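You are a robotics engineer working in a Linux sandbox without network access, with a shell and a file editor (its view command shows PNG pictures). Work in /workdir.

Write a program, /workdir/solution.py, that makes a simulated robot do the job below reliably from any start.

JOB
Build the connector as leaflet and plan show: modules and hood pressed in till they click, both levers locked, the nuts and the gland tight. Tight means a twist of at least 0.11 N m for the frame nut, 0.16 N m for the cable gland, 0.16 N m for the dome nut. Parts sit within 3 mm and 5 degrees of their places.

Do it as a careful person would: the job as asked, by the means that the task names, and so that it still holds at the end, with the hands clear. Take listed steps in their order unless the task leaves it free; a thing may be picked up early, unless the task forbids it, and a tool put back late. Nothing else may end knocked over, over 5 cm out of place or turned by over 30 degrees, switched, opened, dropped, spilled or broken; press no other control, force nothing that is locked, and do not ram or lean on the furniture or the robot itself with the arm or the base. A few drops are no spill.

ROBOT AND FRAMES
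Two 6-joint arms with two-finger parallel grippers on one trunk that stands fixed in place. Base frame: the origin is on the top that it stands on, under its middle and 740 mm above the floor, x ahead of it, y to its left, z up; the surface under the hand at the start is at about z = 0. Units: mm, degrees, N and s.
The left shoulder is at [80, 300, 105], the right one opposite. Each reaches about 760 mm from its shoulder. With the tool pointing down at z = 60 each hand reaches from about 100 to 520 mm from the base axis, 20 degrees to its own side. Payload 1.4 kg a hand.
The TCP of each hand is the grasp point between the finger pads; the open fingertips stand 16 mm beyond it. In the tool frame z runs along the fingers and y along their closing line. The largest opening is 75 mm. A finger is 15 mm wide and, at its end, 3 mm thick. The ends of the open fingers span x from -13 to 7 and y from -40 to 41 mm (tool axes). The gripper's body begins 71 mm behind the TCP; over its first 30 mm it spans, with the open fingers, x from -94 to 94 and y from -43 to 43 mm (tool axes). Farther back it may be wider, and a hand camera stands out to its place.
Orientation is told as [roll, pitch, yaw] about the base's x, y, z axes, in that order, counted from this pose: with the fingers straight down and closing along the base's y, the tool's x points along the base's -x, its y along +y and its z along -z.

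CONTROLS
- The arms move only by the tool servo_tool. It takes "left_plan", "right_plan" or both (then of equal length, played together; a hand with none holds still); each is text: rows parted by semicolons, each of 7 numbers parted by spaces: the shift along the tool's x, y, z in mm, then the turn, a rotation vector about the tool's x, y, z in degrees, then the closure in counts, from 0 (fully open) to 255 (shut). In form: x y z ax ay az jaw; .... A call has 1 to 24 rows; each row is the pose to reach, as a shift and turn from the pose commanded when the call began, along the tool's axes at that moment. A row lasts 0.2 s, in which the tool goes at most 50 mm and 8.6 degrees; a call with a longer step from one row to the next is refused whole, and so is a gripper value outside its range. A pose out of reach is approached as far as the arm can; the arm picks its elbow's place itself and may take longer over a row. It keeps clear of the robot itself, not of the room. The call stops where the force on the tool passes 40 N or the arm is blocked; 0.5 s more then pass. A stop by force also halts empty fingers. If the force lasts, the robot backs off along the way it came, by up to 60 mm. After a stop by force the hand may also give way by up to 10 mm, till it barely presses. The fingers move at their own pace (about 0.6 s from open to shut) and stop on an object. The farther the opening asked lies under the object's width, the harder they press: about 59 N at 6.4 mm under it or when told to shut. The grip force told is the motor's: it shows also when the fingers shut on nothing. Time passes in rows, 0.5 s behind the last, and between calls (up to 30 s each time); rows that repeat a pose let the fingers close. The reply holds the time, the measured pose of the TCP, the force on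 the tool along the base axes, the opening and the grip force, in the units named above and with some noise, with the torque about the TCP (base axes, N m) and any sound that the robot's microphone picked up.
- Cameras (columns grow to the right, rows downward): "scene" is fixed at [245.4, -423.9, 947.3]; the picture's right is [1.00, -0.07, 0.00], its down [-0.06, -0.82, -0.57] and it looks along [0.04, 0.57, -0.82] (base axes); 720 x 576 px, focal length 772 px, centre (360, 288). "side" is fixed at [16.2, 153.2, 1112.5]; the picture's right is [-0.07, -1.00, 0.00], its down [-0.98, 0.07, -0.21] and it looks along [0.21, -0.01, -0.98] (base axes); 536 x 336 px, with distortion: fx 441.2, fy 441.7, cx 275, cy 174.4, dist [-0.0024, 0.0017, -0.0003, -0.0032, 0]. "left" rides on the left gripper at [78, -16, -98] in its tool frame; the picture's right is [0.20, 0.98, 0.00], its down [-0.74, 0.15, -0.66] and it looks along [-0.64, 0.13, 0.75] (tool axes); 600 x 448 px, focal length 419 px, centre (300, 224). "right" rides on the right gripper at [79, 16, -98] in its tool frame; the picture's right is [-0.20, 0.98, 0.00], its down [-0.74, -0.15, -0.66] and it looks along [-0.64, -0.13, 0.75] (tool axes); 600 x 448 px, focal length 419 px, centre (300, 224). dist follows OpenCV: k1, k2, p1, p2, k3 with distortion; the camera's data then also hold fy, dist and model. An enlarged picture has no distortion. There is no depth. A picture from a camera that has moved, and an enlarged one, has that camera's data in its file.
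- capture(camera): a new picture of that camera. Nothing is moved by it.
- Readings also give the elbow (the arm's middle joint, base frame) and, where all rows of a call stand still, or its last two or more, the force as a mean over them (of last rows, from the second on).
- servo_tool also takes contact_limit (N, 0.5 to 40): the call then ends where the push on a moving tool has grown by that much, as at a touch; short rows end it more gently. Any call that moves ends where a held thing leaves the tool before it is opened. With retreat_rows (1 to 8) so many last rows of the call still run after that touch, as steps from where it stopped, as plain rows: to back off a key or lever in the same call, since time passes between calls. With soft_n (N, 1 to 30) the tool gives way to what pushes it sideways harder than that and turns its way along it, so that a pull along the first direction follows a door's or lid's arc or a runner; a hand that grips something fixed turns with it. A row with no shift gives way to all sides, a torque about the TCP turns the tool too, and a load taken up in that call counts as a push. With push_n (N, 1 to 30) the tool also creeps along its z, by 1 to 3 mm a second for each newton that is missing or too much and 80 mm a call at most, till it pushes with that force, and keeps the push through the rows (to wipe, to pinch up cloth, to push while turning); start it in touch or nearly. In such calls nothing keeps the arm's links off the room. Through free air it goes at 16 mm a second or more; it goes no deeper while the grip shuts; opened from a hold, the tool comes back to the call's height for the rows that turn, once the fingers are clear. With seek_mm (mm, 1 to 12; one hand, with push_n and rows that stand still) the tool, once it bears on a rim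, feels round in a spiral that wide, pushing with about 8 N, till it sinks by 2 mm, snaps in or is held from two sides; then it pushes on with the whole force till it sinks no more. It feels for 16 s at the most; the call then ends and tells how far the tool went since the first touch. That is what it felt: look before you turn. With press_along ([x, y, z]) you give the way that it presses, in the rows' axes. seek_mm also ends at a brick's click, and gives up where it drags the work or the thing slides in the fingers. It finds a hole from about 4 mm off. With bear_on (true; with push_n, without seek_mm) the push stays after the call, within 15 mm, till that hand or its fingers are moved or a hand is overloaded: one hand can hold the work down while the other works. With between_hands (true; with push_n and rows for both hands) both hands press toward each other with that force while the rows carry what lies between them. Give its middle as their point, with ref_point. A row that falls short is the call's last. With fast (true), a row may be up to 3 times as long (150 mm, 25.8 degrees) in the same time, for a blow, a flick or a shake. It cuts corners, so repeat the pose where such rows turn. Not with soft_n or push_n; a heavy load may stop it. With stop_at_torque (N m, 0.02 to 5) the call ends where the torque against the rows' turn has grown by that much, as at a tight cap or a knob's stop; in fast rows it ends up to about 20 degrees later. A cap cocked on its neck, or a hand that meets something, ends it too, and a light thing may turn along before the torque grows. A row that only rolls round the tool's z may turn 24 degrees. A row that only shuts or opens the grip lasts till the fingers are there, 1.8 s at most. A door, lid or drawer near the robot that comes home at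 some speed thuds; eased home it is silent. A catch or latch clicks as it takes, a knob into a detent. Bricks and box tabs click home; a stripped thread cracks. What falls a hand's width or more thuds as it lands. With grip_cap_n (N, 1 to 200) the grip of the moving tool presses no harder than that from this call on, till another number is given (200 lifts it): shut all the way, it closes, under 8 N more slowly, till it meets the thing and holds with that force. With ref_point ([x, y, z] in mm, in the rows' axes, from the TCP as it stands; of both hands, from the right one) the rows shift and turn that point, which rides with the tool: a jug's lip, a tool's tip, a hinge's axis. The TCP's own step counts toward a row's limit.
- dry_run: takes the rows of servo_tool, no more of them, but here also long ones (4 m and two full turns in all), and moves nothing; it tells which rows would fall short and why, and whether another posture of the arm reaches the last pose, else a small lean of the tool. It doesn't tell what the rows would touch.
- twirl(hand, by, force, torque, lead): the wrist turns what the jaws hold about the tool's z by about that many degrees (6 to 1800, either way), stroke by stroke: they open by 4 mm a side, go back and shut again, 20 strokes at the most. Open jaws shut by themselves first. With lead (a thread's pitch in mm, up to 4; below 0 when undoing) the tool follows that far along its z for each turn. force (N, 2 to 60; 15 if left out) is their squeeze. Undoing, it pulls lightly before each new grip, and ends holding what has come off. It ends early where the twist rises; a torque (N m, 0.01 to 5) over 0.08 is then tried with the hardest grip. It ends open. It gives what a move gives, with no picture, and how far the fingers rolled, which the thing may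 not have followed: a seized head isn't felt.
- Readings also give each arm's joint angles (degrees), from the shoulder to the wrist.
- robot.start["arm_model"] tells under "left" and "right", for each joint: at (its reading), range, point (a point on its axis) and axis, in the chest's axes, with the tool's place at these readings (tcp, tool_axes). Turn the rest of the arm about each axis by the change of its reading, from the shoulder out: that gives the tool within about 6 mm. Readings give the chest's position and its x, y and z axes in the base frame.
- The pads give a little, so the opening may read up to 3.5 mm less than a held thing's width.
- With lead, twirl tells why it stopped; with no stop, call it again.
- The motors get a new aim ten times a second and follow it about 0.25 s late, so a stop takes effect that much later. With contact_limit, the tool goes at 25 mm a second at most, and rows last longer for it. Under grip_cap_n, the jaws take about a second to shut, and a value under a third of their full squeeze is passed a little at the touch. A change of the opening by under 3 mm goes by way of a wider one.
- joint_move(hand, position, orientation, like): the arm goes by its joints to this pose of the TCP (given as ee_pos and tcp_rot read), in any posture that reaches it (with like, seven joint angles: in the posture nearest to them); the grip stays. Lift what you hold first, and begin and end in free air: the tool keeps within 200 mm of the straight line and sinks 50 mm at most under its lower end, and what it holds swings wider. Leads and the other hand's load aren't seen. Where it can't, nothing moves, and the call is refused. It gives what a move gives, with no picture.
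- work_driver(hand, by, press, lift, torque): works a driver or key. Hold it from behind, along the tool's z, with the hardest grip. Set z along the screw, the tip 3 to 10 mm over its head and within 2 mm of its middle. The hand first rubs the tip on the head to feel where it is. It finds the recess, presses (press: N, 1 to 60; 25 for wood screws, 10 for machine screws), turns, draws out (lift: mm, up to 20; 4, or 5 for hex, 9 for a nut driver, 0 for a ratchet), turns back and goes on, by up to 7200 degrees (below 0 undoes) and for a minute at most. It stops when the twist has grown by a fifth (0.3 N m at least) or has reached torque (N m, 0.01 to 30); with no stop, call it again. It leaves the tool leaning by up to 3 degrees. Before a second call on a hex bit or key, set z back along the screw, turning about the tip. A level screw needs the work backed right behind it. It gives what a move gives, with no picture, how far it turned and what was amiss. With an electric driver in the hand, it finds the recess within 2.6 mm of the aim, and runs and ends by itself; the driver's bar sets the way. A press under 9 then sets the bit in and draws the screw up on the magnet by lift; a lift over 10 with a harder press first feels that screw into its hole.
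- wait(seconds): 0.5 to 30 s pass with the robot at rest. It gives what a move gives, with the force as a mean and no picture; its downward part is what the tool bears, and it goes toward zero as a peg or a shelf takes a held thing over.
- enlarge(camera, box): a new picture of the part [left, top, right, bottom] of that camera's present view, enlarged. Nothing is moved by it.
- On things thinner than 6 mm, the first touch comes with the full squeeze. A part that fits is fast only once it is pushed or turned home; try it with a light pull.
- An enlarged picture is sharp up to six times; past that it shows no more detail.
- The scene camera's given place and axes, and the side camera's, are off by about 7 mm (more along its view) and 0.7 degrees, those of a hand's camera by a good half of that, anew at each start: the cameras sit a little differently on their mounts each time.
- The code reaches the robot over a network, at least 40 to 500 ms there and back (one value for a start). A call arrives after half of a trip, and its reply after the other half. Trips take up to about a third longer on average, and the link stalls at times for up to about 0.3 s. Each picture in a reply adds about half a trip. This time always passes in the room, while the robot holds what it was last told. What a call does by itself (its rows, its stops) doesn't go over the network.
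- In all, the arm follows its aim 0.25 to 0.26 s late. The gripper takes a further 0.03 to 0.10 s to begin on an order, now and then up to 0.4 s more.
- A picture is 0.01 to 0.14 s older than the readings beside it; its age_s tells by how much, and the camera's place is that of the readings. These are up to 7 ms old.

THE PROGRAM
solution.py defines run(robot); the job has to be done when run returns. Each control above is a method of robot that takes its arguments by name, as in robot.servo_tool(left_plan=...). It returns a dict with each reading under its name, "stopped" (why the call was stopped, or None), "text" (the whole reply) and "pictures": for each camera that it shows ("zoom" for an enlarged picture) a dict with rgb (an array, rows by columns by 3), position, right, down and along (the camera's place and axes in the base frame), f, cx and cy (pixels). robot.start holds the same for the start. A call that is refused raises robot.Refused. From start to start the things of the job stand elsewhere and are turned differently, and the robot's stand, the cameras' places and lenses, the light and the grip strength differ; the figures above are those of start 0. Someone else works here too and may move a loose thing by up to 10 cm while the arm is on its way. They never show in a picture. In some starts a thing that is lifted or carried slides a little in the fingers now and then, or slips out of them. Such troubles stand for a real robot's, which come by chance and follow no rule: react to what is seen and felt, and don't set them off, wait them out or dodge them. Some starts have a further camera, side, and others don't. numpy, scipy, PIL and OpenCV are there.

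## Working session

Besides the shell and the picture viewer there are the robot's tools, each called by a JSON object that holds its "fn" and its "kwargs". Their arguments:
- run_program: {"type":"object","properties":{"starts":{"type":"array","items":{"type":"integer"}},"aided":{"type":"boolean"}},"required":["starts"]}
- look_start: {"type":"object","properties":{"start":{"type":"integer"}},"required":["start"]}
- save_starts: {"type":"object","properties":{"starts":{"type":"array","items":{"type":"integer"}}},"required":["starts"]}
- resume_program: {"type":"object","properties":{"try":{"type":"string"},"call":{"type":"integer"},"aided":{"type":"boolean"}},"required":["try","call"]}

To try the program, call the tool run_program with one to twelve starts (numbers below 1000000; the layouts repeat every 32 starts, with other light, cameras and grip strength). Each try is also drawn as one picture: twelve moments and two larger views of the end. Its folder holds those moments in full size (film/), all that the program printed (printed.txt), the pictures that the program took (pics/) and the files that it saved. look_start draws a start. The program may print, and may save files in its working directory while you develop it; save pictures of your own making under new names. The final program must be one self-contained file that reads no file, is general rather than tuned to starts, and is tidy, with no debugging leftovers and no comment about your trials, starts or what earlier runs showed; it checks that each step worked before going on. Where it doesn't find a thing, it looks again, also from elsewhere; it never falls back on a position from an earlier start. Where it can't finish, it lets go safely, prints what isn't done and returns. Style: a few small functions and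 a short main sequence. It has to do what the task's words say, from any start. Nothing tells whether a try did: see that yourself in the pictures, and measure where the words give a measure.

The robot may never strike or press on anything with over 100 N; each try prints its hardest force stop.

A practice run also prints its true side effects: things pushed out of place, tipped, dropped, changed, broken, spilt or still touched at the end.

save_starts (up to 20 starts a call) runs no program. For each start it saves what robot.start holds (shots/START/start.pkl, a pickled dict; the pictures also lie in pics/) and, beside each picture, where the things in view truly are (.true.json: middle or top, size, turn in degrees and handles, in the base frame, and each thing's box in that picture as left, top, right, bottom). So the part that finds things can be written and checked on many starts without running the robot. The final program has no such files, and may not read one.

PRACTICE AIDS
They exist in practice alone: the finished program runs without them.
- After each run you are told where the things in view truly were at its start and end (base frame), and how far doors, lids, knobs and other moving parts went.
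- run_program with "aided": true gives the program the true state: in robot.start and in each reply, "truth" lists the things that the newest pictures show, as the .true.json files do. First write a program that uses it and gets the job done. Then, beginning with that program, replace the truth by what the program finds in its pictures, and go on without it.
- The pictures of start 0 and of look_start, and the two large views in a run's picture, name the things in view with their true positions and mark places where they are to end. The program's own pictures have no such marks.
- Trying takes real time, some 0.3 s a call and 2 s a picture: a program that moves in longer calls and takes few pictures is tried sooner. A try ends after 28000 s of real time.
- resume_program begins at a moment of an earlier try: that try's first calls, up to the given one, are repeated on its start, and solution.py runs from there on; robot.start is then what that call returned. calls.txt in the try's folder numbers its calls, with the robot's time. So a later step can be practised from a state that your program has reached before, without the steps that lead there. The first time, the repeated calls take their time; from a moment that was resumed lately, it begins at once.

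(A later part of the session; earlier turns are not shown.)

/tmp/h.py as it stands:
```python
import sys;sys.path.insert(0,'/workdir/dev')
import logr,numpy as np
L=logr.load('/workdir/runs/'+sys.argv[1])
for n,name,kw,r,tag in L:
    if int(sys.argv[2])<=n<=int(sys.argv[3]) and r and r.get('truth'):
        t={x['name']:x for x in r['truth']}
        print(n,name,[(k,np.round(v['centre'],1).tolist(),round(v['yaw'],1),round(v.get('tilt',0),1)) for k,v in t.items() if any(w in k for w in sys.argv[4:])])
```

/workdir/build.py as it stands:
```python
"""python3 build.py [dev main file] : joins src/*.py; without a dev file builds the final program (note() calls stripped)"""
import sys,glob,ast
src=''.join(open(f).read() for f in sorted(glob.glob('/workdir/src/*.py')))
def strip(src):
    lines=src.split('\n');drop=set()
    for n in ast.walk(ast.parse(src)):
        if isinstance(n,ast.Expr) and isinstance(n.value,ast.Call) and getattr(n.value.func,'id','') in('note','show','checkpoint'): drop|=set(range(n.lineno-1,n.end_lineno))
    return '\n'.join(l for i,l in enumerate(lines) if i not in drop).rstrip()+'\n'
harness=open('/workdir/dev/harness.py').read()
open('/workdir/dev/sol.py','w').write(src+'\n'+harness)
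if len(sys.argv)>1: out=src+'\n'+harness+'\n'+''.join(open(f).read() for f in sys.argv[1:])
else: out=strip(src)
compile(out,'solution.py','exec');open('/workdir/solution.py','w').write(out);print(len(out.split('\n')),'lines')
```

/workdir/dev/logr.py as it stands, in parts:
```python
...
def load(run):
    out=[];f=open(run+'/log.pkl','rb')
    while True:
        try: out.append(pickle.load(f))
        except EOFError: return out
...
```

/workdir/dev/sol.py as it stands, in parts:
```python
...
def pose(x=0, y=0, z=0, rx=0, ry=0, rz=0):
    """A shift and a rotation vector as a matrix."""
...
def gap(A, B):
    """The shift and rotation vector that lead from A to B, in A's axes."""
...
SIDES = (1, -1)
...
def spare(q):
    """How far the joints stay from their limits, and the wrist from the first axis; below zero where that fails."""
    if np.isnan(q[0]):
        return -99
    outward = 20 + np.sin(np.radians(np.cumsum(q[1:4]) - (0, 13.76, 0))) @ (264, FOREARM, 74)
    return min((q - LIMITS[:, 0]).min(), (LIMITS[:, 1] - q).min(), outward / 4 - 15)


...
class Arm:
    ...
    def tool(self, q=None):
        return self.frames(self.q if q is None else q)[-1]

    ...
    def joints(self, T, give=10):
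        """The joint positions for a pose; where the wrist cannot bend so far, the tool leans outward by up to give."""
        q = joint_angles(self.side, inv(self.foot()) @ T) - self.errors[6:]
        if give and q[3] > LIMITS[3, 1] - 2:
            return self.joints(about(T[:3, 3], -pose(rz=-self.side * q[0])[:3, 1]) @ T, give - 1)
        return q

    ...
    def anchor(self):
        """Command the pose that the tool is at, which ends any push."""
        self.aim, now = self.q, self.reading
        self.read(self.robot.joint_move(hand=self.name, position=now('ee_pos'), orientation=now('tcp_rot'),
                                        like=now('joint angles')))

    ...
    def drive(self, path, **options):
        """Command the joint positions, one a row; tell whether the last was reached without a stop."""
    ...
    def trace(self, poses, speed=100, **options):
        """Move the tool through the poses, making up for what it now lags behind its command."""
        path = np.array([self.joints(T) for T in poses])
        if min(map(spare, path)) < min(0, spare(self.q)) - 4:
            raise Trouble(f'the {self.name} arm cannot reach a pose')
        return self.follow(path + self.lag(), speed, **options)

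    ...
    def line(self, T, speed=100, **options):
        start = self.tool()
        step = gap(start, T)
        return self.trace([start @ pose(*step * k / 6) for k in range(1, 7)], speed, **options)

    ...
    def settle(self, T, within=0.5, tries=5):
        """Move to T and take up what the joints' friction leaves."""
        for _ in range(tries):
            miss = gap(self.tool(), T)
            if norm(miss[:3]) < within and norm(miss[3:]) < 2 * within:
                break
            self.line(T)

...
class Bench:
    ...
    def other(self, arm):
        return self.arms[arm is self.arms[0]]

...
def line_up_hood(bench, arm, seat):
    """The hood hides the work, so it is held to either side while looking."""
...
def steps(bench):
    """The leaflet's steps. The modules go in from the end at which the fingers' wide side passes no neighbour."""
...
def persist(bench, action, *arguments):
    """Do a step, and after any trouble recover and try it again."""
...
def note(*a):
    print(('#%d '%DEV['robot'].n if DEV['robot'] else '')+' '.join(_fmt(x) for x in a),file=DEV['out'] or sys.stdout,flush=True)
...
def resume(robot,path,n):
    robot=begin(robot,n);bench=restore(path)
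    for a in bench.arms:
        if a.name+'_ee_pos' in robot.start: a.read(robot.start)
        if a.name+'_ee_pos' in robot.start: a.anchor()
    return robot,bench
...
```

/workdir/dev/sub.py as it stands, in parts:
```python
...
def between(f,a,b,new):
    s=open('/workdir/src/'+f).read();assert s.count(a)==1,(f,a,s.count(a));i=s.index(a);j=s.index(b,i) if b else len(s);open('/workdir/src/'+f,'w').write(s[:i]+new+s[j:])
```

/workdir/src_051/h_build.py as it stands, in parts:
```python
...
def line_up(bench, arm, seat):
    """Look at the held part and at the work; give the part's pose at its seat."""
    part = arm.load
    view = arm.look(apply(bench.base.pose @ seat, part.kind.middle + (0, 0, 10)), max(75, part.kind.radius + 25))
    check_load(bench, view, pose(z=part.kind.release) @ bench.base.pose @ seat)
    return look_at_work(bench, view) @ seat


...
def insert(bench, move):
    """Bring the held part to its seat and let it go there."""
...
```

```bash
cd /workdir && cat dev/logr.py | head -60; ls dev; grep -n "def show" -A25 dev/*.py | head -60; python3 /tmp/h.py 051_start170 735 790 hood
```

```text
import pickle,sys,atexit,time,numpy as np
np.set_printoptions(precision=2,suppress=True,linewidth=200)
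class Log:
    """wraps the robot, logs every call to log.pkl"""
    def __init__(s,robot):
        s.r=robot;s.start=robot.start;s.Refused=robot.Refused;s.n=0;s.f=open('log.pkl','wb');s.tag='';s.put('start',{},robot.start)
    def put(s,name,kw,r):
        d={k:v for k,v in r.items() if k!='pictures'}
        d['pictures']={c:{k:v for k,v in p.items() if k!='rgb'} for c,p in r.get('pictures',{}).items()}
        pickle.dump((s.n,name,kw,d,s.tag),s.f);s.f.flush();s.last=r;s.clock=r.get('clock',s.__dict__.get('clock',0))
    def __getattr__(s,name):
        def call(**kw):
            s.n+=1
            r=getattr(s.r,name)(**kw);s.put(name,kw,r);return r
        return call
def load(run):
    out=[];f=open(run+'/log.pkl','rb')
    while True:
        try: out.append(pickle.load(f))
        except EOFError: return out
def views(run):
    import cv2,glob
    out=[];last=None
    for n,name,kw,d,tag in load(run):
        if 'left_ee_pos' in d: last=d
        if name=='start': continue
        for c,p in d['pictures'].items():
            out.append(dict(p,n=n,cam=kw.get('camera'),zoom=c=='zoom',file=f'{run}/pics/{n:03d}_{c}.png',read=last,tag=tag,truth=d.get('truth')))
    fs=sorted([f for f in glob.glob(run+'/pics/*.png') if not f.split('/')[-1].startswith('000_')],key=lambda f:int(f.split('/')[-1].split('_')[0]))
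    for v,f in zip(out,fs): v['file']=f
    return out
def rgb(v):
    import cv2
    if 'rgb' not in v: v['rgb']=cv2.imread(v['file'])[:,:,::-1].copy()
    return v
__pycache__
arm_2left.pkl
arm_5left.pkl
arm_5right.pkl
armerr.py
basefit.pkl
calls.py
calq.py
calstudy.pkl
calstudy.py
calstudy2.py
col.pkl
colstat.py
finger.pkl
fit_base.py
fit_finger.py
fitdims.py
harness.py
joint.pkl
joint.py
kin.py
lag.py
logr.py
m_cal.py
m_full.py
m_res.py
m_sv.py
m_x.py
m_y.py
mont.py
ortho.py
prof.py
rect.py
res.py
sol.py
stiff.py
sub.py
t_board.py
t_end.py
t_fit.py
t_id.py
t_ld.py
t_load.py
t_look.py
t_mount.py
t_plan.py
t_rec.py
t_seat.py
t_self.py
t_self2.py
t_spots.py
t_work.py
t_work2.py
tr.sh
v.sh
vis.py
x_lib.py
zs.py
dev/harness.py:18:def show(name,view,*items):
dev/harness.py-19-    if DEV['robot']:
dev/harness.py-20-        cv2.imwrite('s%04d_%s.jpg'%(DEV['robot'].n,name),draw(view,items))
dev/harness.py-21-        with open('views.pkl','ab') as f: pickle.dump(dict(n=DEV['robot'].n,name=name,png=cv2.imencode('.png',view.rgb)[1],f=view.f,c=view.centre,camera=view.camera,tool=view.tool,q=view.q,opening=view.arm.opening,hand=view.arm.name,poses=[T for _,T in items]),f)
dev/harness.py-22-def saved_views(run):
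dev/harness.py-23-    f=open(f'/workdir/runs/{run}/views.pkl','rb')
dev/harness.py-24-    while True:
dev/harness.py-25-        try: d=pickle.load(f)
dev/harness.py-26-        except EOFError: return
dev/harness.py-27-        yield d
dev/harness.py-28-def as_view(d):
dev/harness.py-29-    v=View(dict(rgb=cv2.imdecode(d['png'],1),f=d['f'],cx=d['c'][0]+.5,cy=d['c'][1]+.5),d['camera']);v.tool=d['tool'];v.q=d['q'];v.arm=type('A',(),dict(opening=d['opening'],name=d['hand']))
dev/harness.py-30-    v.free=~v.cover(finger_shape(round(d['opening'])),v.tool,3);return v
dev/harness.py-31-class _P(pickle.Pickler):
dev/harness.py-32-    def persistent_id(s,o):
dev/harness.py-33-        if o is DEV['robot']: return 'robot'
dev/harness.py-34-        if isinstance(o,dict) and 'pictures' in o: return 'none'
dev/harness.py-35-        if isinstance(o,(Shape,)) or type(o).__name__=='Kind':
dev/harness.py-36-            for k,v in globals().items():
dev/harness.py-37-                if v is o: return 'G'+k
dev/harness.py-38-            for k,v in KINDS.items():
dev/harness.py-39-                if v is o: return 'K'+k
dev/harness.py-40-        if isinstance(o,type) and o.__name__ in globals() and globals()[o.__name__] is o and o.__module__==Arm.__module__: return 'G'+o.__name__
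dev/harness.py-41-class _U(pickle.Unpickler):
dev/harness.py-42-    def persistent_load(s,k): return DEV['robot'] if k=='robot' else None if k=='none' else KINDS[k[1:]] if k[0]=='K' else KINDS[k[1:].lower()+' module'].shape if k[1:] in('POWER','AIR','SIGNAL') else globals()[k[1:]]
dev/harness.py-43-def checkpoint(name,bench):
--
dev/sol.py:1998:def show(name,view,*items):
dev/sol.py-1999-    if DEV['robot']:
dev/sol.py-2000-        cv2.imwrite('s%04d_%s.jpg'%(DEV['robot'].n,name),draw(view,items))
dev/sol.py-2001-        with open('views.pkl','ab') as f: pickle.dump(dict(n=DEV['robot'].n,name=name,png=cv2.imencode('.png',view.rgb)[1],f=view.f,c=view.centre,camera=view.camera,tool=view.tool,q=view.q,opening=view.arm.opening,hand=view.arm.name,poses=[T for _,T in items]),f)
dev/sol.py-2002-def saved_views(run):
dev/sol.py-2003-    f=open(f'/workdir/runs/{run}/views.pkl','rb')
dev/sol.py-2004-    while True:
dev/sol.py-2005-        try: d=pickle.load(f)
dev/sol.py-2006-        except EOFError: return
dev/sol.py-2007-        yield d
dev/sol.py-2008-def as_view(d):
dev/sol.py-2009-    v=View(dict(rgb=cv2.imdecode(d['png'],1),f=d['f'],cx=d['c'][0]+.5,cy=d['c'][1]+.5),d['camera']);v.tool=d['tool'];v.q=d['q'];v.arm=type('A',(),dict(opening=d['opening'],name=d['hand']))
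dev/sol.py-2010-    v.free=~v.cover(finger_shape(round(d['opening'])),v.tool,3);return v
dev/sol.py-2011-class _P(pickle.Pickler):
dev/sol.py-2012-    def persistent_id(s,o):
dev/sol.py-2013-        if o is DEV['robot']: return 'robot'
dev/sol.py-2014-        if isinstance(o,dict) and 'pictures' in o: return 'none'
dev/sol.py-2015-        if isinstance(o,(Shape,)) or type(o).__name__=='Kind':
dev/sol.py-2016-            for k,v in globals().items():
dev/sol.py-2017-                if v is o: return 'G'+k
dev/sol.py-2018-            for k,v in KINDS.items():
dev/sol.py-2019-                if v is o: return 'K'+k
dev/sol.py-2020-        if isinstance(o,type) and o.__name__ in globals() and globals()[o.__name__] is o and o.__module__==Arm.__module__: return 'G'+o.__name__
dev/sol.py-2021-class _U(pickle.Unpickler):
dev/sol.py-2022-    def persistent_load(s,k): return DEV['robot'] if k=='robot' else None if k=='none' else KINDS[k[1:]] if k[0]=='K' else KINDS[k[1:].lower()+' module'].shape if k[1:] in('POWER','AIR','SIGNAL') else globals()[k[1:]]
dev/sol.py-2023-def checkpoint(name,bench):
735 servo_tool [('connector hood', [314.0, 727.0, 33.0], 90.0, 0)]
736 servo_tool [('connector hood', [313.0, 727.0, 33.0], 90.0, 0)]
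737 servo_tool [('connector hood', [312.0, 724.0, 70.0], 90.0, 1)]
738 servo_tool [('connector hood', [287.0, 292.0, 207.0], -87.0, 12)]
739 servo_tool [('connector hood', [285.0, 288.0, 159.0], -90.0, 3)]
740 servo_tool [('connector hood', [284.0, 288.0, 151.0], -90.0, 2)]
741 servo_tool [('connector hood', [354.0, 283.0, 151.0], -90.0, 2)]
742 capture [('connector hood', [354.0, 283.0, 151.0], -90.0, 2)]
743 servo_tool [('connector hood', [212.0, 287.0, 153.0], -90.0, 10)]
744 capture [('connector hood', [212.0, 287.0, 153.0], -90.0, 10)]
745 servo_tool [('connector hood', [285.0, 289.0, 142.0], -90.0, 1)]
746 servo_tool [('connector hood', [284.0, 290.0, 143.0], -90.0, 0)]
747 servo_tool [('connector hood', [284.0, 290.0, 132.0], -90.0, 0)]
748 servo_tool [('connector hood', [284.0, 289.0, 116.0], -90.0, 1)]
749 servo_tool [('connector hood', [283.0, 289.0, 116.0], -90.0, 0)]
750 servo_tool [('connector hood', [282.0, 289.0, 116.0], -90.0, 0)]
751 servo_tool [('connector hood', [283.0, 290.0, 115.0], -90.0, 0)]
752 servo_tool [('connector hood', [283.0, 290.0, 115.0], -90.0, 0)]
753 servo_tool [('connector hood', [284.0, 290.0, 111.0], -89.0, 0)]
754 servo_tool [('connector hood', [284.0, 290.0, 109.0], -90.0, 1)]
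755 servo_tool [('connector hood', [285.0, 290.0, 110.0], -90.0, 0)]
756 servo_tool [('connector hood', [283.0, 290.0, 112.0], -90.0, 1)]
757 servo_tool [('connector hood', [284.0, 289.0, 115.0], -90.0, 0)]
758 servo_tool [('connector hood', [285.0, 289.0, 110.0], -90.0, 0)]
759 servo_tool [('connector hood', [284.0, 289.0, 109.0], -90.0, 1)]
760 servo_tool [('connector hood', [282.0, 291.0, 109.0], -90.0, 0)]
761 servo_tool [('connector hood', [283.0, 290.0, 114.0], -90.0, 1)]
762 servo_tool [('connector hood', [282.0, 290.0, 116.0], -90.0, 0)]
763 servo_tool [('connector hood', [281.0, 290.0, 115.0], -90.0, 0)]
764 servo_tool [('connector hood', [281.0, 290.0, 110.0], -90.0, 0)]
765 servo_tool [('connector hood', [281.0, 290.0, 110.0], -90.0, 0)]
766 servo_tool [('connector hood', [282.0, 290.0, 109.0], -90.0, 1)]
767 servo_tool [('connector hood', [288.0, 289.0, 113.0], -90.0, 0)]
768 servo_tool [('connector hood', [287.0, 290.0, 115.0], -90.0, 0)]
769 servo_tool [('connector hood', [285.0, 290.0, 116.0], -90.0, 0)]
770 servo_tool [('connector hood', [285.0, 290.0, 116.0], -90.0, 0)]
771 servo_tool [('connector hood', [287.0, 290.0, 111.0], -90.0, 0)]
772 servo_tool [('connector hood', [286.0, 290.0, 109.0], -90.0, 1)]
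773 servo_tool [('connector hood', [281.0, 290.0, 110.0], -90.0, 0)]
774 servo_tool [('connector hood', [278.0, 290.0, 113.0], -90.0, 1)]
775 servo_tool [('connector hood', [279.0, 290.0, 115.0], -90.0, 1)]
776 servo_tool [('connector hood', [281.0, 289.0, 116.0], -90.0, 0)]
777 servo_tool [('connector hood', [281.0, 289.0, 116.0], -90.0, 0)]
778 servo_tool [('connector hood', [280.0, 289.0, 110.0], -90.0, 0)]
779 servo_tool [('connector hood', [280.0, 289.0, 109.0], -90.0, 0)]
780 servo_tool [('connector hood', [286.0, 290.0, 143.0], -90.0, 1)]
781 servo_tool [('connector hood', [283.0, 290.0, 151.0], -90.0, 2)]
782 servo_tool [('connector hood', [353.0, 288.0, 152.0], -90.0, 2)]
783 capture [('connector hood', [353.0, 288.0, 152.0], -90.0, 2)]
784 servo_tool [('connector hood', [214.0, 291.0, 154.0], -90.0, 9)]
785 capture [('connector hood', [214.0, 291.0, 154.0], -90.0, 9)]
786 servo_tool [('connector hood', [319.0, 720.0, 78.0], 88.0, 1)]
787 servo_tool [('connector hood', [316.0, 726.0, 75.0], 90.0, 1)]
788 servo_tool [('connector hood', [314.0, 724.0, 41.0], 91.0, 1)]
789 servo_tool [('connector hood', [315.0, 724.0, 46.0], 91.0, 1)]
790 servo_tool [('connector hood', [314.0, 726.0, 34.0], 91.0, 1)]
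```

```bash
cd /workdir && cat dev/res.py dev/m_res.py dev/m_full.py; sed -n 43,80p dev/harness.py; grep -n "11\b" runs/051_start170/dbg.txt | grep -i check | head
```

```text
"""python3 dev/res.py run step : build a solution that resumes that run at the checkpoint"""
import sys,glob,re,os
run=glob.glob('/workdir/runs/'+sys.argv[1]+'*')[0];k=sys.argv[2]
n=int(re.search(r'#(\d+) CHECKPOINT '+k,open(run+'/dbg.txt').read()).group(1));last=int(sys.argv[3]) if len(sys.argv)>3 else 99
open('/workdir/dev/m_res.py','w').write(f'''
def run(robot):
    robot,bench=resume(robot,'{run}/ck_{k}.pkl',{n})
    try:
        todo=steps(bench)
        for k in range({int(k)},min({last},len(todo))):
            checkpoint('%02d'%k,bench);persist(bench,*todo[k][1:])
        print('built');withdraw(bench)
    except Exception: traceback.print_exc(file=sys.stdout)
    print('calls',robot.n,'clock',robot.clock,'cpu %.0f'%time.process_time())
''')
os.system('cd /workdir && python3 build.py dev/m_res.py');print(os.path.basename(run),n)

def run(robot):
    robot,bench=resume(robot,'/workdir/runs/041_start2/ck_12.pkl',741)
    try:
        todo=steps(bench)
        for k in range(12,min(14,len(todo))):
            checkpoint('%02d'%k,bench);persist(bench,*todo[k][1:])
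        print('built');withdraw(bench)
    except Exception: traceback.print_exc(file=sys.stdout)
    print('calls',robot.n,'clock',robot.clock,'cpu %.0f'%time.process_time())
_run=run
def run(robot):
    robot=begin(robot)
    try: _run(robot)
    except Exception: traceback.print_exc(file=sys.stdout)
    print('calls',robot.n,'clock',robot.clock,'cpu %.0f'%time.process_time())
def checkpoint(name,bench):
    if DEV['robot']:
        with open('ck_%s.pkl'%name,'wb') as f: _P(f).dump(bench)
        note('CHECKPOINT',name,'clock',DEV['robot'].clock,'cpu',time.process_time())
def restore(path):
    b=_U(open(path,"rb")).load();b.shunned=[];b.barred=getattr(b,"barred",[])
    return b
def begin(robot,n=0):
    robot=Log(robot);robot.n=n;DEV.update(out=open('dbg.txt','w'),robot=robot);return robot
NAMES={'module frame':'frame','connector hood':'hood','cable gland':'gland','sealing bung':'bung'}
def start_no(): return int(os.getcwd().split('start')[-1].split('_')[0])
def true_base(lay):
    from ortho import BY
    return pose(348.5,-231,rz=45) if lay==15 else pose(283,-10 if lay==26 else BY[lay])
def from_truth(bench,lay):
    TR=pickle.load(open('/workdir/truth_all.pkl','rb'))[lay];W=bench.base.pose@inv(true_base(lay))
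    bench.fixtures=[t for t in bench.fixtures if t.name!='unsurveyed']
    for t in TR:
        n=NAMES.get(t['name'],t['name'])
        if n in KINDS: bench.parts.append(Part(KINDS[n],W@pose(*t['centre'][:2],t['foot_top_z'][0],rz=t['yaw']-90*(n in('frame','hood')))))
        if n in('leaflet','module plan'): bench.fixtures.append(Thing(n,LEAFLET if n=='leaflet' else PLAN,W@pose(*t['centre'][:2],rz=t['yaw']+90)@pose(-t['size'][1]/2)))
def resume(robot,path,n):
    robot=begin(robot,n);bench=restore(path)
    for a in bench.arms:
        if a.name+'_ee_pos' in robot.start: a.read(robot.start)
        if a.name+'_ee_pos' in robot.start: a.anchor()
    return robot,bench
def extras(r):
    d={k:(v[:110] if isinstance(v,str) else v) for k,v in r.items() if not any(k.startswith(x) for x in('left_','right_','chest','text','pictures','truth','left joints','right joints','stopped in','clock','arm_model','head')) and v is not None}
    w=DEV.get('watch')
    if w and 'truth' in r: d['T']=[(*map(int,t['centre']),*((t['now'],) if 'now' in t else (int(t['yaw']),t['tilt']))) for t in r['truth'] if any(n in t['name'] for n in w) and t['centre'][2]>30]
    return d
def offline(run,ck):
    R=type('R',(),dict(n=0,Refused=Exception));DEV['robot']=R;b=restore(f'/workdir/runs/{run}/ck_{ck}.pkl');DEV['robot']=None;return b
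def why(bench,arm,q,opening=None):
    hand,links=arm.balls(q,opening);balls=np.vstack([hand,links[6:]-(0,0,0,8)]);out=[]
    for n,s,T in [('mast',MAST,np.eye(4))]+[(t.name,t.shape,t.pose) for t in bench.fixtures+bench.parts if t.pose is not None]:
        d=Shape().plus(s,T).distance(balls[:,:3])-balls[:,3];out.append((round(d.min(),1),n,int(d.argmin())-len(hand)))
946:#720 CHECKPOINT 11 clock 1187.50 cpu 109.37
```

```bash
cd /workdir && cat > dev/m_y.py <<'EOF'
class Done(Exception): pass
def tru(arm):
    return [(t['centre'],t['yaw'],t.get('tilt')) for t in arm.reply.get('truth',[]) if 'hood' in t['name']]
def try_hood(bench,arm,seat):
    home,hood=line_up_hood(bench,arm,seat),arm.load
    for above in (12,0): arm.settle(pose(z=hood.kind.clear+above)@home@inv(hood.in_hand),2)
    def g(): return gap(home,arm.tool()@hood.in_hand).round(1)
    def probe(x,roll):
        T=home@pose(x,ry=roll)@inv(hood.in_hand)
        arm.line(pose(z=28)@T)
        arm.settle(pose(z=28)@T,0.5,3)
        a=g()
        arm.line(pose(z=22)@T,40);b=g();tb=tru(arm)
        arm.line(pose(z=16)@T,40);c=g();tc=tru(arm)
        arm.line(pose(z=g()[2]-5)@T,40);d=g()
        print('x',x,'roll',roll,'\n  ',a,'\n  ',b,tb,'\n  ',c,tc,'\n  ',d,tru(arm),arm.force)
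        arm.line(pose(z=28)@arm.tool()@pose()@inv(arm.tool())@pose(z=-g()[2])@arm.tool(),60)
    for x in (0,-0.7,-1.4,-2.1,0.7,1.4): probe(x,0)
    for x,roll in ((3,5),(-3,5),(3,-5),(-3,-5)): probe(x,roll)
    raise Done
def run(robot):
    robot,bench=resume(robot,'/workdir/runs/051_start170/ck_11.pkl',720)
    try:
        persist(bench,*steps(bench)[11][1:])
    except Done: pass
    except Exception: traceback.print_exc(file=sys.stdout)
EOF
python3 build.py dev/m_y.py
```

```text
2089 lines
```

{"fn": "resume_program", "kwargs": {"try": "051_start170", "call": 720, "aided": true}}

```text
start 170: the program ran to its end; ended at 1340 s after 131 calls; force stops 0; side effects: conn hood is still touched; picture: runs/053_start170/film.png
truly, at the start (base frame, mm): module frame middle [130.0, 450.0, 11.0], turned -36.0 degrees; sealing bung middle [443.0, -82.0, 20.0], turned 70.0 degrees; frame nut middle [375.0, 489.0, 13.0], turned -97.0 degrees; frame nut middle [389.0, 329.0, 13.0], turned 26.0 degrees; power module middle [488.0, 260.0, 18.0], turned -58.0 degrees; air module middle [386.0, 382.0, 18.0], turned 140.0 degrees; signal module middle [329.0, 6.0, 18.0], turned -125.0 degrees; signal module middle [208.0, 217.0, 18.0], turned -158.0 degrees; air module middle [382.0, 275.0, 18.0], turned -128.0 degrees; power module middle [437.0, 70.0, 18.0], turned 68.0 degrees; connector hood middle [314.0, 727.0, 33.0], turned 90.0 degrees; cable gland middle [102.0, -18.0, 16.0], turned 111.0 degrees; dome nut middle [402.0, 150.0, 11.0], turned 82.0 degrees; left locking lever middle [283.0, 379.0, 41.0], turned to 35.0 degrees (shut 0.0, open 35.0); right locking lever middle [283.0, 201.0, 41.0], turned to 35.0 degrees (shut 0.0,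 open 35.0); leaflet middle [540.0, 524.0, 133.0], turned -89.0 degrees
truly, at the end (base frame, mm): module frame middle [283.0, 290.0, 67.0], turned 90.0 degrees; sealing bung middle [443.0, -82.0, 20.0], turned 70.0 degrees; frame nut middle [283.0, 227.0, 83.0], turned -172.0 degrees; air module middle [283.0, 265.0, 78.0], turned 91.0 degrees; signal module middle [283.0, 281.0, 78.0], turned 90.0 degrees; signal module middle [283.0, 298.0, 78.0], turned 90.0 degrees; power module middle [283.0, 247.0, 78.0], turned -90.0 degrees; connector hood middle [288.0, 290.0, 112.0], turned 90.0 degrees; cable gland middle [102.0, -18.0, 16.0], turned 111.0 degrees; dome nut middle [402.0, 150.0, 11.0], turned 82.0 degrees; right locking lever middle [283.0, 201.0, 41.0], turned to 35.0 degrees (shut 0.0, open 35.0); left locking lever middle [283.0, 379.0, 41.0], turned to 35.0 degrees (shut 0.0, open 35.0); module holder middle [263.0, 35.0, 9.0], turned -90.0 degrees; leaflet middle [540.0, 524.0, 133.0], turned -89.0 degrees; module plan middle [615.0, 45.0, 89.0], turned -103.0 degrees
truly, parts that move: left locking lever turns from 0 (shut) to 35 (open) degrees: 35 at the start, 35 to 35 on the way, 35 at the end; right locking lever turns from 0 (shut) to 35 (open) degrees: 35 at the start, 35 to 35 on the way, 35 at the end
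l 0 
   [-1.3 -0.  28.3 -0.1  0.3  0.1] 
   [-0.9 -0.7 22.8 -0.  -0.1 -0.4] [([283.0, 290.0, 114.0], 90.0, 1)] 
   [-1.  -1.2 15.7 -0.1 -0.   0.1] [([283.0, 290.0, 107.0], 90.0, 1)] 
   [-0.4  0.7 10.7  0.4 -0.1  0.1] [([283.0, 289.0, 102.0], 90.0, 1)] [ 0.4 -0.5 -1.8]
x -1.4 roll 0 
   [-0.9  0.  27.4  0.1  0.1  0.1] 
   [-0.9 -0.1 22.6 -0.3 -0.  -0.1] [([283.0, 290.0, 114.0], 90.0, 1)] 
   [-1.7 -0.  18.2 -0.2  0.2 -0. ] [([284.0, 290.0, 109.0], 90.0, 1)] 
   [-1.9  0.  17.   0.4  0.7  0.2] [([283.0, 290.0, 108.0], 90.0, 2)] [-2.4  0.9  1. ]
x -2.1 roll 0 
   [-2.8 -1.  28.7 -0.   0.1  0.3] 
   [-1.7 -0.9 22.2  0.1  0.1  0.3] [([284.0, 290.0, 113.0], 90.0, 1)] 
   [-2.3  0.1 18.2 -0.   0.3 -0.3] [([284.0, 290.0, 109.0], 90.0, 1)] 
   [-2.8 -0.5 17.7 -0.1  0.4 -0. ] [([284.0, 290.0, 109.0], 90.0, 1)] [ 0.9 -1.6  5.1]
x 0.7 roll 0 
   [ 0.2  0.2 27.9  0.3  0.1 -0. ] 
   [ 3.6  0.  22.4 -0.1 -0.1 -0.1] [([279.0, 290.0, 114.0], 90.0, 1)] 
   [ 0.7 -0.7 19.  -0.   0.3  0.1] [([281.0, 290.0, 110.0], 90.0, 1)] 
   [ 0.7 -0.2 18.7 -0.1  0.3 -0.1] [([281.0, 290.0, 110.0], 90.0, 1)] [ 0.6 -1.4  4.7]
x 1.4 roll 0 
   [ 2.8 -0.3 29.6  0.1 -0.  -0.1] 
   [ 1.2 -0.  22.6 -0.1  0.2  0.2] [([281.0, 289.0, 114.0], 90.0, 1)] 
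   [ 1.2  0.1 18.7 -0.   0.2  0.2] [([281.0, 289.0, 110.0], 90.0, 1)] 
   [ 1.5  0.1 18.6 -0.   0.4 -0.1] [([280.0, 289.0, 110.0], 90.0, 1)] [ 1.7 -3.2  8.9]
x 3 roll 5 
   [ 3.   0.8 28.   0.3  4.8 -0. ] 
   [ 2.9  0.3 21.3 -0.1  5.3  0.2] [([276.0, 290.0, 112.0], 90.0, 6)] 
   [ 2.8 -0.3 21.2 -0.1  5.2  0.3] [([276.0, 290.0, 112.0], 90.0, 6)] 
   [ 3.3 -0.5 21.  -0.   5.7 -0.2] [([275.0, 290.0, 112.0], 90.0, 6)] [ 0.9 -2.3  6.9]
x -3 roll 5 
   [-3.1 -0.1 27.7 -0.1  4.8 -0.1] 
   [-3.1 -0.1 23.4 -0.1  5.3  0.2] [([282.0, 290.0, 114.0], 90.0, 6)] 
   [-3.2 -0.2 17.6 -0.   5.1  0.2] [([282.0, 290.0, 109.0], 90.0, 6)] 
   [-3.6 -0.3 16.1 -0.   5.1  0.1] [([282.0, 290.0, 107.0], 90.0, 6)] [ 1.2 -0.3  1.5]
x 3 roll -5 
   [ 3.8  0.1 27.5  0.3 -5.3  0.3] 
   [ 2.5 -0.5 22.4  0.  -5.   0.4] [([284.0, 290.0, 113.0], 90.0, 4)] 
   [ 2.7  0.2 17.1 -0.1 -4.7 -0.4] [([283.0, 290.0, 108.0], 90.0, 4)] 
   [ 2.1 -0.4 16.8 -0.1 -4.6 -0.2] [([283.0, 290.0, 108.0], 90.0, 4)] [ 0.  -0.1  0.8]
x -3 roll -5 
   [-3.1  0.6 27.6  0.3 -4.7 -0.3] 
   [-1.7 -0.2 22.3 -0.1 -4.9  0.3] [([287.0, 290.0, 113.0], 90.0, 4)] 
   [-3.   0.1 20.4 -0.  -4.6 -0. ] [([288.0, 290.0, 111.0], 90.0, 4)] 
   [-3.4 -0.2 20.2  0.  -4.6  0.1] [([288.0, 290.0, 111.0], 90.0, 4)] [ 0.5 -0.8  6.2]
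```

```bash
cd /workdir && cp -r src src_051_bak 2>/dev/null; python3 - <<'EOF'
import sys;sys.path.insert(0,'dev')
from sub import *
between('h_build.py','def lower(arm, home, start','def insert(bench, move):','''def height_over(arm, home):
    """How far the held part is above its pose at the seat; infinite where it is beside that."""
    x, y, z = (inv(home) @ arm.tool() @ arm.load.in_hand)[:3, 3]
    return z if np.hypot(x, y) < 3 + arm.load.kind.radius / 6 else np.inf


def lower(arm, home, start):
    """Lower the held part from start to its release height, feeling for the way in; tell whether it got there."""
    kind, T = arm.load.kind, home @ inv(arm.load.in_hand)
    for z in np.linspace(start, kind.release - 2, int((start - kind.release) / 7) + 2)[1:]:
        if height_over(arm, home) > z:
            arm.line(pose(z=z) @ T, 40)
        note('lower', z, height_over(arm, home), gap(home, arm.tool() @ arm.load.in_hand), arm.force)
        if z + 4 < height_over(arm, home) < np.inf:
            arm.anchor()
            arm.drive([arm.aim] * 3, push_n=6, seek_mm=4, press_along=(-arm.tool()[2, :3]).round(3).tolist())
            note('seek', height_over(arm, home), gap(home, arm.tool() @ arm.load.in_hand), arm.force)
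            T = pose(z=-min(height_over(arm, home), z + 5)) @ arm.tool()
        if height_over(arm, home) > z + 5:
            return False
    return True


def dip_hood(arm, home, aside):
    """The hood has little play between the levers' hooks, so one edge dips in first and bears on them to guide the other."""
    def tool(side, x, z, roll=9):
        return home @ pose(side * x, 0, z, ry=side * roll) @ inv(arm.load.in_hand)

    side = max(SIDES, key=lambda side: spare(arm.joints(tool(side, 0, 20), 0)))
    arm.settle(tool(side, aside, 31), 1, 3)
    for z in (25, 17):
        arm.line(tool(side, aside, z), 40)
        note('dip', side, aside, z, gap(home, arm.tool() @ arm.load.in_hand), arm.force)
    if height_over(arm, home) < 20.5:
        arm.trace([tool(side, 3.5, 17), tool(side, 3, 11, 4), tool(side, 0, 11, 0)], 15)
        note('dipped', gap(home, arm.tool() @ arm.load.in_hand), arm.force)
    return height_over(arm, home) < 14


def try_hood(bench, arm, seat):
    home, hood = line_up_hood(bench, arm, seat), arm.load
    for above in (12, 0):
        arm.settle(pose(z=hood.kind.clear + above) @ home @ inv(hood.in_hand), 2)
    return any(dip_hood(arm, home, aside) for aside in (-1.5, -3.5, 0.5)) and lower(arm, home, 11)


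def try_part(bench, arm, seat):
    part = arm.load
    for above, within, tries in ((2, 1, 3), (0, 0.5, 5)):
        home = line_up(bench, arm, seat)
        arm.settle(pose(z=part.kind.clear + above) @ home @ inv(part.in_hand), within, tries)
    return lower(arm, home, part.kind.clear)


''')
EOF
sed -n 38,105p src/h_build.py
cat > dev/m_y.py <<'EOF'
class Done(Exception): pass
def tru(arm):
    return [(t['centre'],t['yaw'],t.get('tilt')) for t in arm.reply.get('truth',[]) if 'hood' in t['name']]
def try_hood(bench,arm,seat):
    home,hood=line_up_hood(bench,arm,seat),arm.load
    for above in (12,0): arm.settle(pose(z=hood.kind.clear+above)@home@inv(hood.in_hand),2)
    def g(): return gap(home,arm.tool()@hood.in_hand).round(1)
    for err in (0,1.5,-1.5,3,-3,0.7,-0.7,2.2,-2.2,0):
        ok=dip_hood(arm,home@pose(err),-1.5)
        print('err',err,ok,g(),tru(arm),arm.force)
        if ok and abs(err)<1.6:
            ok=lower(arm,home@pose(err),11);print('     lower',ok,g(),tru(arm),arm.force)
        arm.line(pose(z=33-g()[2])@arm.tool(),60)
    raise Done
def run(robot):
    robot,bench=resume(robot,'/workdir/runs/051_start170/ck_11.pkl',720)
    try:
        persist(bench,*steps(bench)[11][1:])
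    except Done: pass
    except Exception: traceback.print_exc(file=sys.stdout)
EOF
python3 build.py dev/m_y.py
```

```text
    for side in SIDES:
        aside = pose(*70 * side * home[:3, 0]) @ above
        if spare(arm.joints(aside)) > 1 and bench.clearance(arm, arm.joints(aside), bench.obstacles()) > 8:
            arm.line(aside)
            shifts.append(gap(home, line_up(bench, arm, seat)))
    return home @ pose(*np.mean(shifts, 0)) if shifts else line_up(bench, arm, seat)


def height_over(arm, home):
    """How far the held part is above its pose at the seat; infinite where it is beside that."""
    x, y, z = (inv(home) @ arm.tool() @ arm.load.in_hand)[:3, 3]
    return z if np.hypot(x, y) < 3 + arm.load.kind.radius / 6 else np.inf


def lower(arm, home, start):
    """Lower the held part from start to its release height, feeling for the way in; tell whether it got there."""
    kind, T = arm.load.kind, home @ inv(arm.load.in_hand)
    for z in np.linspace(start, kind.release - 2, int((start - kind.release) / 7) + 2)[1:]:
        if height_over(arm, home) > z:
            arm.line(pose(z=z) @ T, 40)
        note('lower', z, height_over(arm, home), gap(home, arm.tool() @ arm.load.in_hand), arm.force)
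        if z + 4 < height_over(arm, home) < np.inf:
            arm.anchor()
            arm.drive([arm.aim] * 3, push_n=6, seek_mm=4, press_along=(-arm.tool()[2, :3]).round(3).tolist())
            note('seek', height_over(arm, home), gap(home, arm.tool() @ arm.load.in_hand), arm.force)
            T = pose(z=-min(height_over(arm, home), z + 5)) @ arm.tool()
        if height_over(arm, home) > z + 5:
            return False
    return True


def dip_hood(arm, home, aside):
    """The hood has little play between the levers' hooks, so one edge dips in first and bears on them to guide the other."""
    def tool(side, x, z, roll=9):
        return home @ pose(side * x, 0, z, ry=side * roll) @ inv(arm.load.in_hand)

    side = max(SIDES, key=lambda side: spare(arm.joints(tool(side, 0, 20), 0)))
    arm.settle(tool(side, aside, 31), 1, 3)
    for z in (25, 17):
        arm.line(tool(side, aside, z), 40)
        note('dip', side, aside, z, gap(home, arm.tool() @ arm.load.in_hand), arm.force)
    if height_over(arm, home) < 20.5:
        arm.trace([tool(side, 3.5, 17), tool(side, 3, 11, 4), tool(side, 0, 11, 0)], 15)
        note('dipped', gap(home, arm.tool() @ arm.load.in_hand), arm.force)
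    return height_over(arm, home) < 14


def try_hood(bench, arm, seat):
    home, hood = line_up_hood(bench, arm, seat), arm.load
    for above in (12, 0):
        arm.settle(pose(z=hood.kind.clear + above) @ home @ inv(hood.in_hand), 2)
    return any(dip_hood(arm, home, aside) for aside in (-1.5, -3.5, 0.5)) and lower(arm, home, 11)


def try_part(bench, arm, seat):
    part = arm.load
    for above, within, tries in ((2, 1, 3), (0, 0.5, 5)):
        home = line_up(bench, arm, seat)
        arm.settle(pose(z=part.kind.clear + above) @ home @ inv(part.in_hand), within, tries)
    return lower(arm, home, part.kind.clear)


def insert(bench, move):
    """Bring the held part to its seat and let it go there."""
    arm, part = move.arm, move.part
    seat = inv(bench.base.pose) @ pose(z=-part.kind.release) @ move.goal
    above = pose(z=part.kind.clear + 20) @ bench.base.pose @ seat
    bench.go(arm, arm.joints(above @ inv(part.in_hand)))
2097 lines
```

{"fn": "resume_program", "kwargs": {"try": "051_start170", "call": 720, "aided": true}}

```text
start 170: the program ran to its end; ended at 1368 s after 130 calls; force stops 0; side effects: conn hood is still touched; picture: runs/054_start170/film.png
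truly, at the start (base frame, mm): module frame middle [130.0, 450.0, 11.0], turned -36.0 degrees; sealing bung middle [443.0, -82.0, 20.0], turned 70.0 degrees; frame nut middle [375.0, 489.0, 13.0], turned -97.0 degrees; frame nut middle [389.0, 329.0, 13.0], turned 26.0 degrees; power module middle [488.0, 260.0, 18.0], turned -58.0 degrees; air module middle [386.0, 382.0, 18.0], turned 140.0 degrees; signal module middle [329.0, 6.0, 18.0], turned -125.0 degrees; signal module middle [208.0, 217.0, 18.0], turned -158.0 degrees; air module middle [382.0, 275.0, 18.0], turned -128.0 degrees; power module middle [437.0, 70.0, 18.0], turned 68.0 degrees; connector hood middle [314.0, 727.0, 33.0], turned 90.0 degrees; cable gland middle [102.0, -18.0, 16.0], turned 111.0 degrees; dome nut middle [402.0, 150.0, 11.0], turned 82.0 degrees; left locking lever middle [283.0, 379.0, 41.0], turned to 35.0 degrees (shut 0.0, open 35.0); right locking lever middle [283.0, 201.0, 41.0], turned to 35.0 degrees (shut 0.0, open 35.0); leaflet middle [540.0, 524.0, 133.0], turned -89.0 degrees
truly, at the end (base frame, mm): module frame middle [283.0, 290.0, 67.0], turned 90.0 degrees; sealing bung middle [443.0, -82.0, 20.0], turned 70.0 degrees; frame nut middle [283.0, 227.0, 83.0], turned -172.0 degrees; frame nut middle [283.0, 354.0, 83.0], turned -34.0 degrees; power module middle [283.0, 332.0, 78.0], turned 90.0 degrees; air module middle [283.0, 265.0, 78.0], turned 91.0 degrees; signal module middle [283.0, 281.0, 78.0], turned 90.0 degrees; signal module middle [283.0, 298.0, 78.0], turned 90.0 degrees; air module middle [283.0, 315.0, 78.0], turned -90.0 degrees; power module middle [283.0, 247.0, 78.0], turned -90.0 degrees; connector hood middle [283.0, 290.0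, 137.0], turned 90.0 degrees; cable gland middle [102.0, -18.0, 16.0], turned 111.0 degrees; dome nut middle [402.0, 150.0, 11.0], turned 82.0 degrees; right locking lever middle [283.0, 201.0, 41.0], turned to 35.0 degrees (shut 0.0, open 35.0); left locking lever middle [283.0, 379.0, 41.0], turned to 35.0 degrees (shut 0.0, open 35.0); module holder middle [263.0, 35.0, 9.0], turned -90.0 degrees
truly, parts that move: left locking lever turns from 0 (shut) to 35 (open) degrees: 35 at the start, 34.7 to 35 on the way, 35 at the end; right locking lever turns from 0 (shut) to 35 (open) degrees: 35 at the start, 35 to 35 on the way, 35 at the end
Trouble: the work cannot be made out
err 0 True [-1.5 -0.2 11.  -0.   0.4  0. ] [([284.0, 292.0, 102.0], 90.0, 1)] [-1.9  0.2 -3.4]
     lower True [-0.4  0.6  0.5  0.2  0.3  0.3] [([282.0, 291.0, 92.0], 90.0, 1)] [ 1.  -0.8  1.2]
err 1.5 True [-1.7  1.1 10.1 -0.3  1.  -0. ] [([283.0, 291.0, 101.0], 90.0, 2)] [-1.5 -0.8 -3. ]
     lower True [-0.4  0.7  0.7  0.4  0.4  0.1] [([282.0, 291.0, 92.0], 90.0, 1)] [ 1.4 -0.8  1.4]
err -1.5 True [-1.6  0.1 10.3  0.   0.1  0.1] [([284.0, 291.0, 101.0], 90.0, 1)] [-1.6 -0.6 -2.9]
     lower True [-1.2  0.3  0.1  0.3 -0.2  0.2] [([283.0, 291.0, 91.0], 90.0, 1)] [-0.1 -1.9  1.7]
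err 3 False [ 2.3 -0.2 22.8 -0.4  9.6 -0.2] [([274.0, 292.0, 114.0], 90.0, 10)] [1.6 0.3 5.6]
err -3 True [-1.6  0.3  9.8 -0.1 -0.1  0. ] [([284.0, 291.0, 101.0], 90.0, 0)] [-3.3  1.6 -4.8]
err 0.7 True [-1.6 -0.2 10.1 -0.1  0.7  0.1] [([283.0, 292.0, 101.0], 90.0, 1)] [-1.  -0.8 -3.6]
     lower True [ -1.3  -2.2 -14.6  -2.4   0.7  -0.3] [([283.0, 290.0, 91.0], 90.0, 0)] [-0.4  0.8 -0.3]
err -0.7 True [-2.1  0.1  9.1 -0.2  0.8 -0.3] [([284.0, 289.0, 114.0], 90.0, 2)] [-1.4  0.9 -4.6]
     lower True [-0.7  1.1 -0.2  0.2 -0.1 -0. ] [([283.0, 288.0, 105.0], 90.0, 3)] [ 3.1 -1.6 -1.2]
err 2.2 True [-0.2  0.6 10.5 -0.3  0.7 -0.1] [([281.0, 288.0, 115.0], 90.0, 2)] [-0.8  0.  -3.6]
err -2.2 True [-4.3 -0.  12.5 -0.   1.1  0.1] [([286.0, 289.0, 117.0], 90.0, 2)] [-3.  -0.2 -4.7]
err 0 True [-4.3  0.6 10.  -0.1  0.8 -0.3] [([286.0, 288.0, 115.0], 90.0, 2)] [-1.9 -1.3 -3.8]
     lower True [-0.1 -0.6 -0.6 -0.2  0.   0.1] [([282.0, 290.0, 104.0], 90.0, 2)] [ 2.7 -1.9 -0.2]
```

```bash
cd /workdir && grep -n -E "dip|lower|seek|work|load|TROUBLE" runs/054_start170/dbg.txt | cut -c1-220 | head -90; ls runs/054_start170/*.jpg
```

```text
24:#743 load hood 0.41 [-0.51 -0.69 -0.09 -0.15 0.43 -0.17] 50.70
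25:#743 work 0.60 [-0.61 0.91 -0.26 -0.01 -0.01 0.18]
27:#745 load hood 0.40 [0.05 0.05 -0.05 0.06 0.00 0.04] 50.70
28:#745 work 0 [0.00 0.00 0.00 0.00 0.00 0.00]
29:#745 TROUBLE the work cannot be made out
60:#773 load hood 0.34 [0.08 -0.44 -0.10 -0.24 -0.23 -0.09] 50.70
61:#773 work 0.72 [-1.62 1.83 0.47 -0.01 -0.01 -0.03]
68:#779 dip 1 -1.50 25 [-0.91 0.17 24.0 -0.23 8.96 -0.20] [2.40 -0.20 0.00]
70:#780 dip 1 -1.50 17 [-1.58 -0.71 17.4 0.14 8.98 0.23] [-2.90 -0.40 -6.60]
72:#781 dipped [-1.53 -0.19 11.0 -0.00 0.39 0.05] [-1.90 0.20 -3.40]
74:#782 lower 5.00 7.80 [-1.55 0.31 7.80 -0.00 0.49 -0.08] [1.20 0.60 -0.70]
76:#783 lower -1.00 0.47 [-0.39 0.56 0.47 0.20 0.30 0.28] [1.00 -0.80 1.20]
81:#787 dip 1 -1.50 25 [-1.20 0.10 25.8 0.07 8.98 -0.18] [0.60 -1.10 -1.60]
83:#788 dip 1 -1.50 17 [-1.95 0.32 16.7 0.14 9.17 0.07] [2.40 0.60 -1.40]
85:#789 dipped [-3.19 1.11 10.1 -0.30 0.96 -0.03] [-1.50 -0.80 -3.00]
87:#790 lower 5.00 6.70 [-2.54 -0.31 6.70 -0.30 0.20 0.02] [1.10 -0.10 -1.10]
89:#791 lower -1.00 0.67 [-1.87 0.70 0.67 0.40 0.40 0.14] [1.40 -0.80 1.40]
94:#795 dip 1 -1.50 25 [-0.69 0.38 25.0 -0.05 8.97 0.12] [1.60 0.40 -0.70]
96:#796 dip 1 -1.50 17 [-0.87 -0.81 16.2 -0.03 9.16 -0.44] [-0.20 -2.30 -2.80]
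98:#797 dipped [-0.12 0.11 10.3 0.00 0.11 0.14] [-1.60 -0.60 -2.90]
100:#798 lower 5.00 7.69 [-0.44 0.91 7.69 0.00 0.20 0.01] [0.20 0.50 -0.10]
102:#799 lower -1.00 0.06 [0.27 0.32 0.06 0.30 -0.18 0.23] [-0.10 -1.90 1.70]
106:#802 dip 1 -1.50 25 [-0.58 -0.93 25.7 0.16 8.98 -0.07] [1.80 -2.60 0.20]
108:#803 dip 1 -1.50 17 [-0.71 -0.18 22.8 -0.36 9.62 -0.22] [1.60 0.30 5.60]
112:#806 dip 1 -1.50 25 [-2.25 0.65 27.3 -0.05 9.07 0.09] [0.40 -0.40 -2.00]
114:#807 dip 1 -1.50 17 [-1.50 -1.57 15.6 0.26 8.70 0.12] [0.20 -0.50 -2.10]
116:#808 dipped [1.41 0.34 9.79 -0.10 -0.08 0.00] [-3.30 1.60 -4.80]
121:#812 dip 1 -1.50 25 [-1.39 -0.13 25.5 0.06 8.98 -0.08] [0.10 -1.80 -1.80]
123:#813 dip 1 -1.50 17 [-1.50 -0.24 17.2 0.06 8.98 -0.08] [1.00 0.80 -2.20]
125:#814 dipped [-2.26 -0.16 10.1 -0.10 0.68 0.06] [-1.00 -0.80 -3.60]
127:#815 lower 5.00 7.60 [-1.97 -0.47 7.60 -0.10 0.39 0.05] [0.20 0.40 -0.60]
129:#816 lower -1.00 7.42 [-2.04 -0.40 7.42 -0.01 0.87 -0.10] [1.30 0.30 4.70]
130:#818 drive 3 {'push_n': 6, 'seek_mm': 4, 'press_along': [0.304, 0.019, 0.953]} [282.9 288.6 88.0] [-3.70 0.60 2.10] 50.80 {'the left tool went since the first touch': [0.3, 0.3, -22.0], 'heard': 'snap'}
131:#819 seek -14.56 [-1.98 -2.15 -14.6 -2.39 0.67 -0.31] [-0.40 0.80 -0.30]
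136:#823 dip 1 -1.50 25 [-1.12 0.32 26.0 0.15 8.89 0.16] [0.00 -0.20 -1.60]
138:#824 dip 1 -1.50 17 [-2.50 0.40 17.3 0.15 8.98 0.13] [1.10 -0.90 -3.30]
140:#825 dipped [-1.36 0.06 9.13 -0.21 0.77 -0.27] [-1.40 0.90 -4.60]
142:#826 lower 5.00 5.79 [-1.07 -0.15 5.79 -0.20 -0.18 0.04] [-4.60 -0.40 -6.10]
144:#827 lower -1.00 -0.24 [-0.03 1.06 -0.24 0.20 -0.08 -0.00] [3.10 -1.60 -1.20]
149:#831 dip 1 -1.50 25 [-1.18 -0.55 24.0 0.16 9.08 -0.10] [0.80 -0.70 -1.80]
151:#832 dip 1 -1.50 17 [-1.21 0.47 17.1 -0.36 9.15 0.24] [-2.80 0.20 -4.10]
153:#833 dipped [-2.37 0.62 10.5 -0.30 0.68 -0.14] [-0.80 0.00 -3.60]
159:#838 dip 1 -1.50 25 [-2.07 0.34 26.0 0.06 9.07 -0.11] [1.20 0.10 -2.20]
161:#839 dip 1 -1.50 17 [-1.48 -0.04 16.7 -0.04 9.07 -0.11] [1.30 0.20 -1.10]
163:#840 dipped [-2.11 -0.01 12.5 -0.00 1.06 0.14] [-3.00 -0.20 -4.70]
169:#845 dip 1 -1.50 25 [-2.97 -0.27 27.7 -0.25 9.25 -0.09] [0.90 1.20 -2.30]
171:#846 dip 1 -1.50 17 [-1.20 -0.17 16.3 0.04 8.98 0.22] [2.80 -1.70 -0.50]
173:#847 dipped [-4.26 0.62 10.0 -0.11 0.77 -0.27] [-1.90 -1.30 -3.80]
175:#848 lower 5.00 6.11 [-1.82 0.06 6.11 -0.20 0.30 0.08] [1.20 -0.90 -1.70]
177:#849 lower -1.00 -0.62 [-0.09 -0.64 -0.62 -0.20 0.01 0.08] [2.70 -1.90 -0.20]
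runs/054_start170/s0727_part.jpg
runs/054_start170/s0743_load.jpg
runs/054_start170/s0743_work.jpg
runs/054_start170/s0745_load.jpg
runs/054_start170/s0745_work.jpg
runs/054_start170/s0759_part.jpg
runs/054_start170/s0773_load.jpg
runs/054_start170/s0773_work.jpg
```

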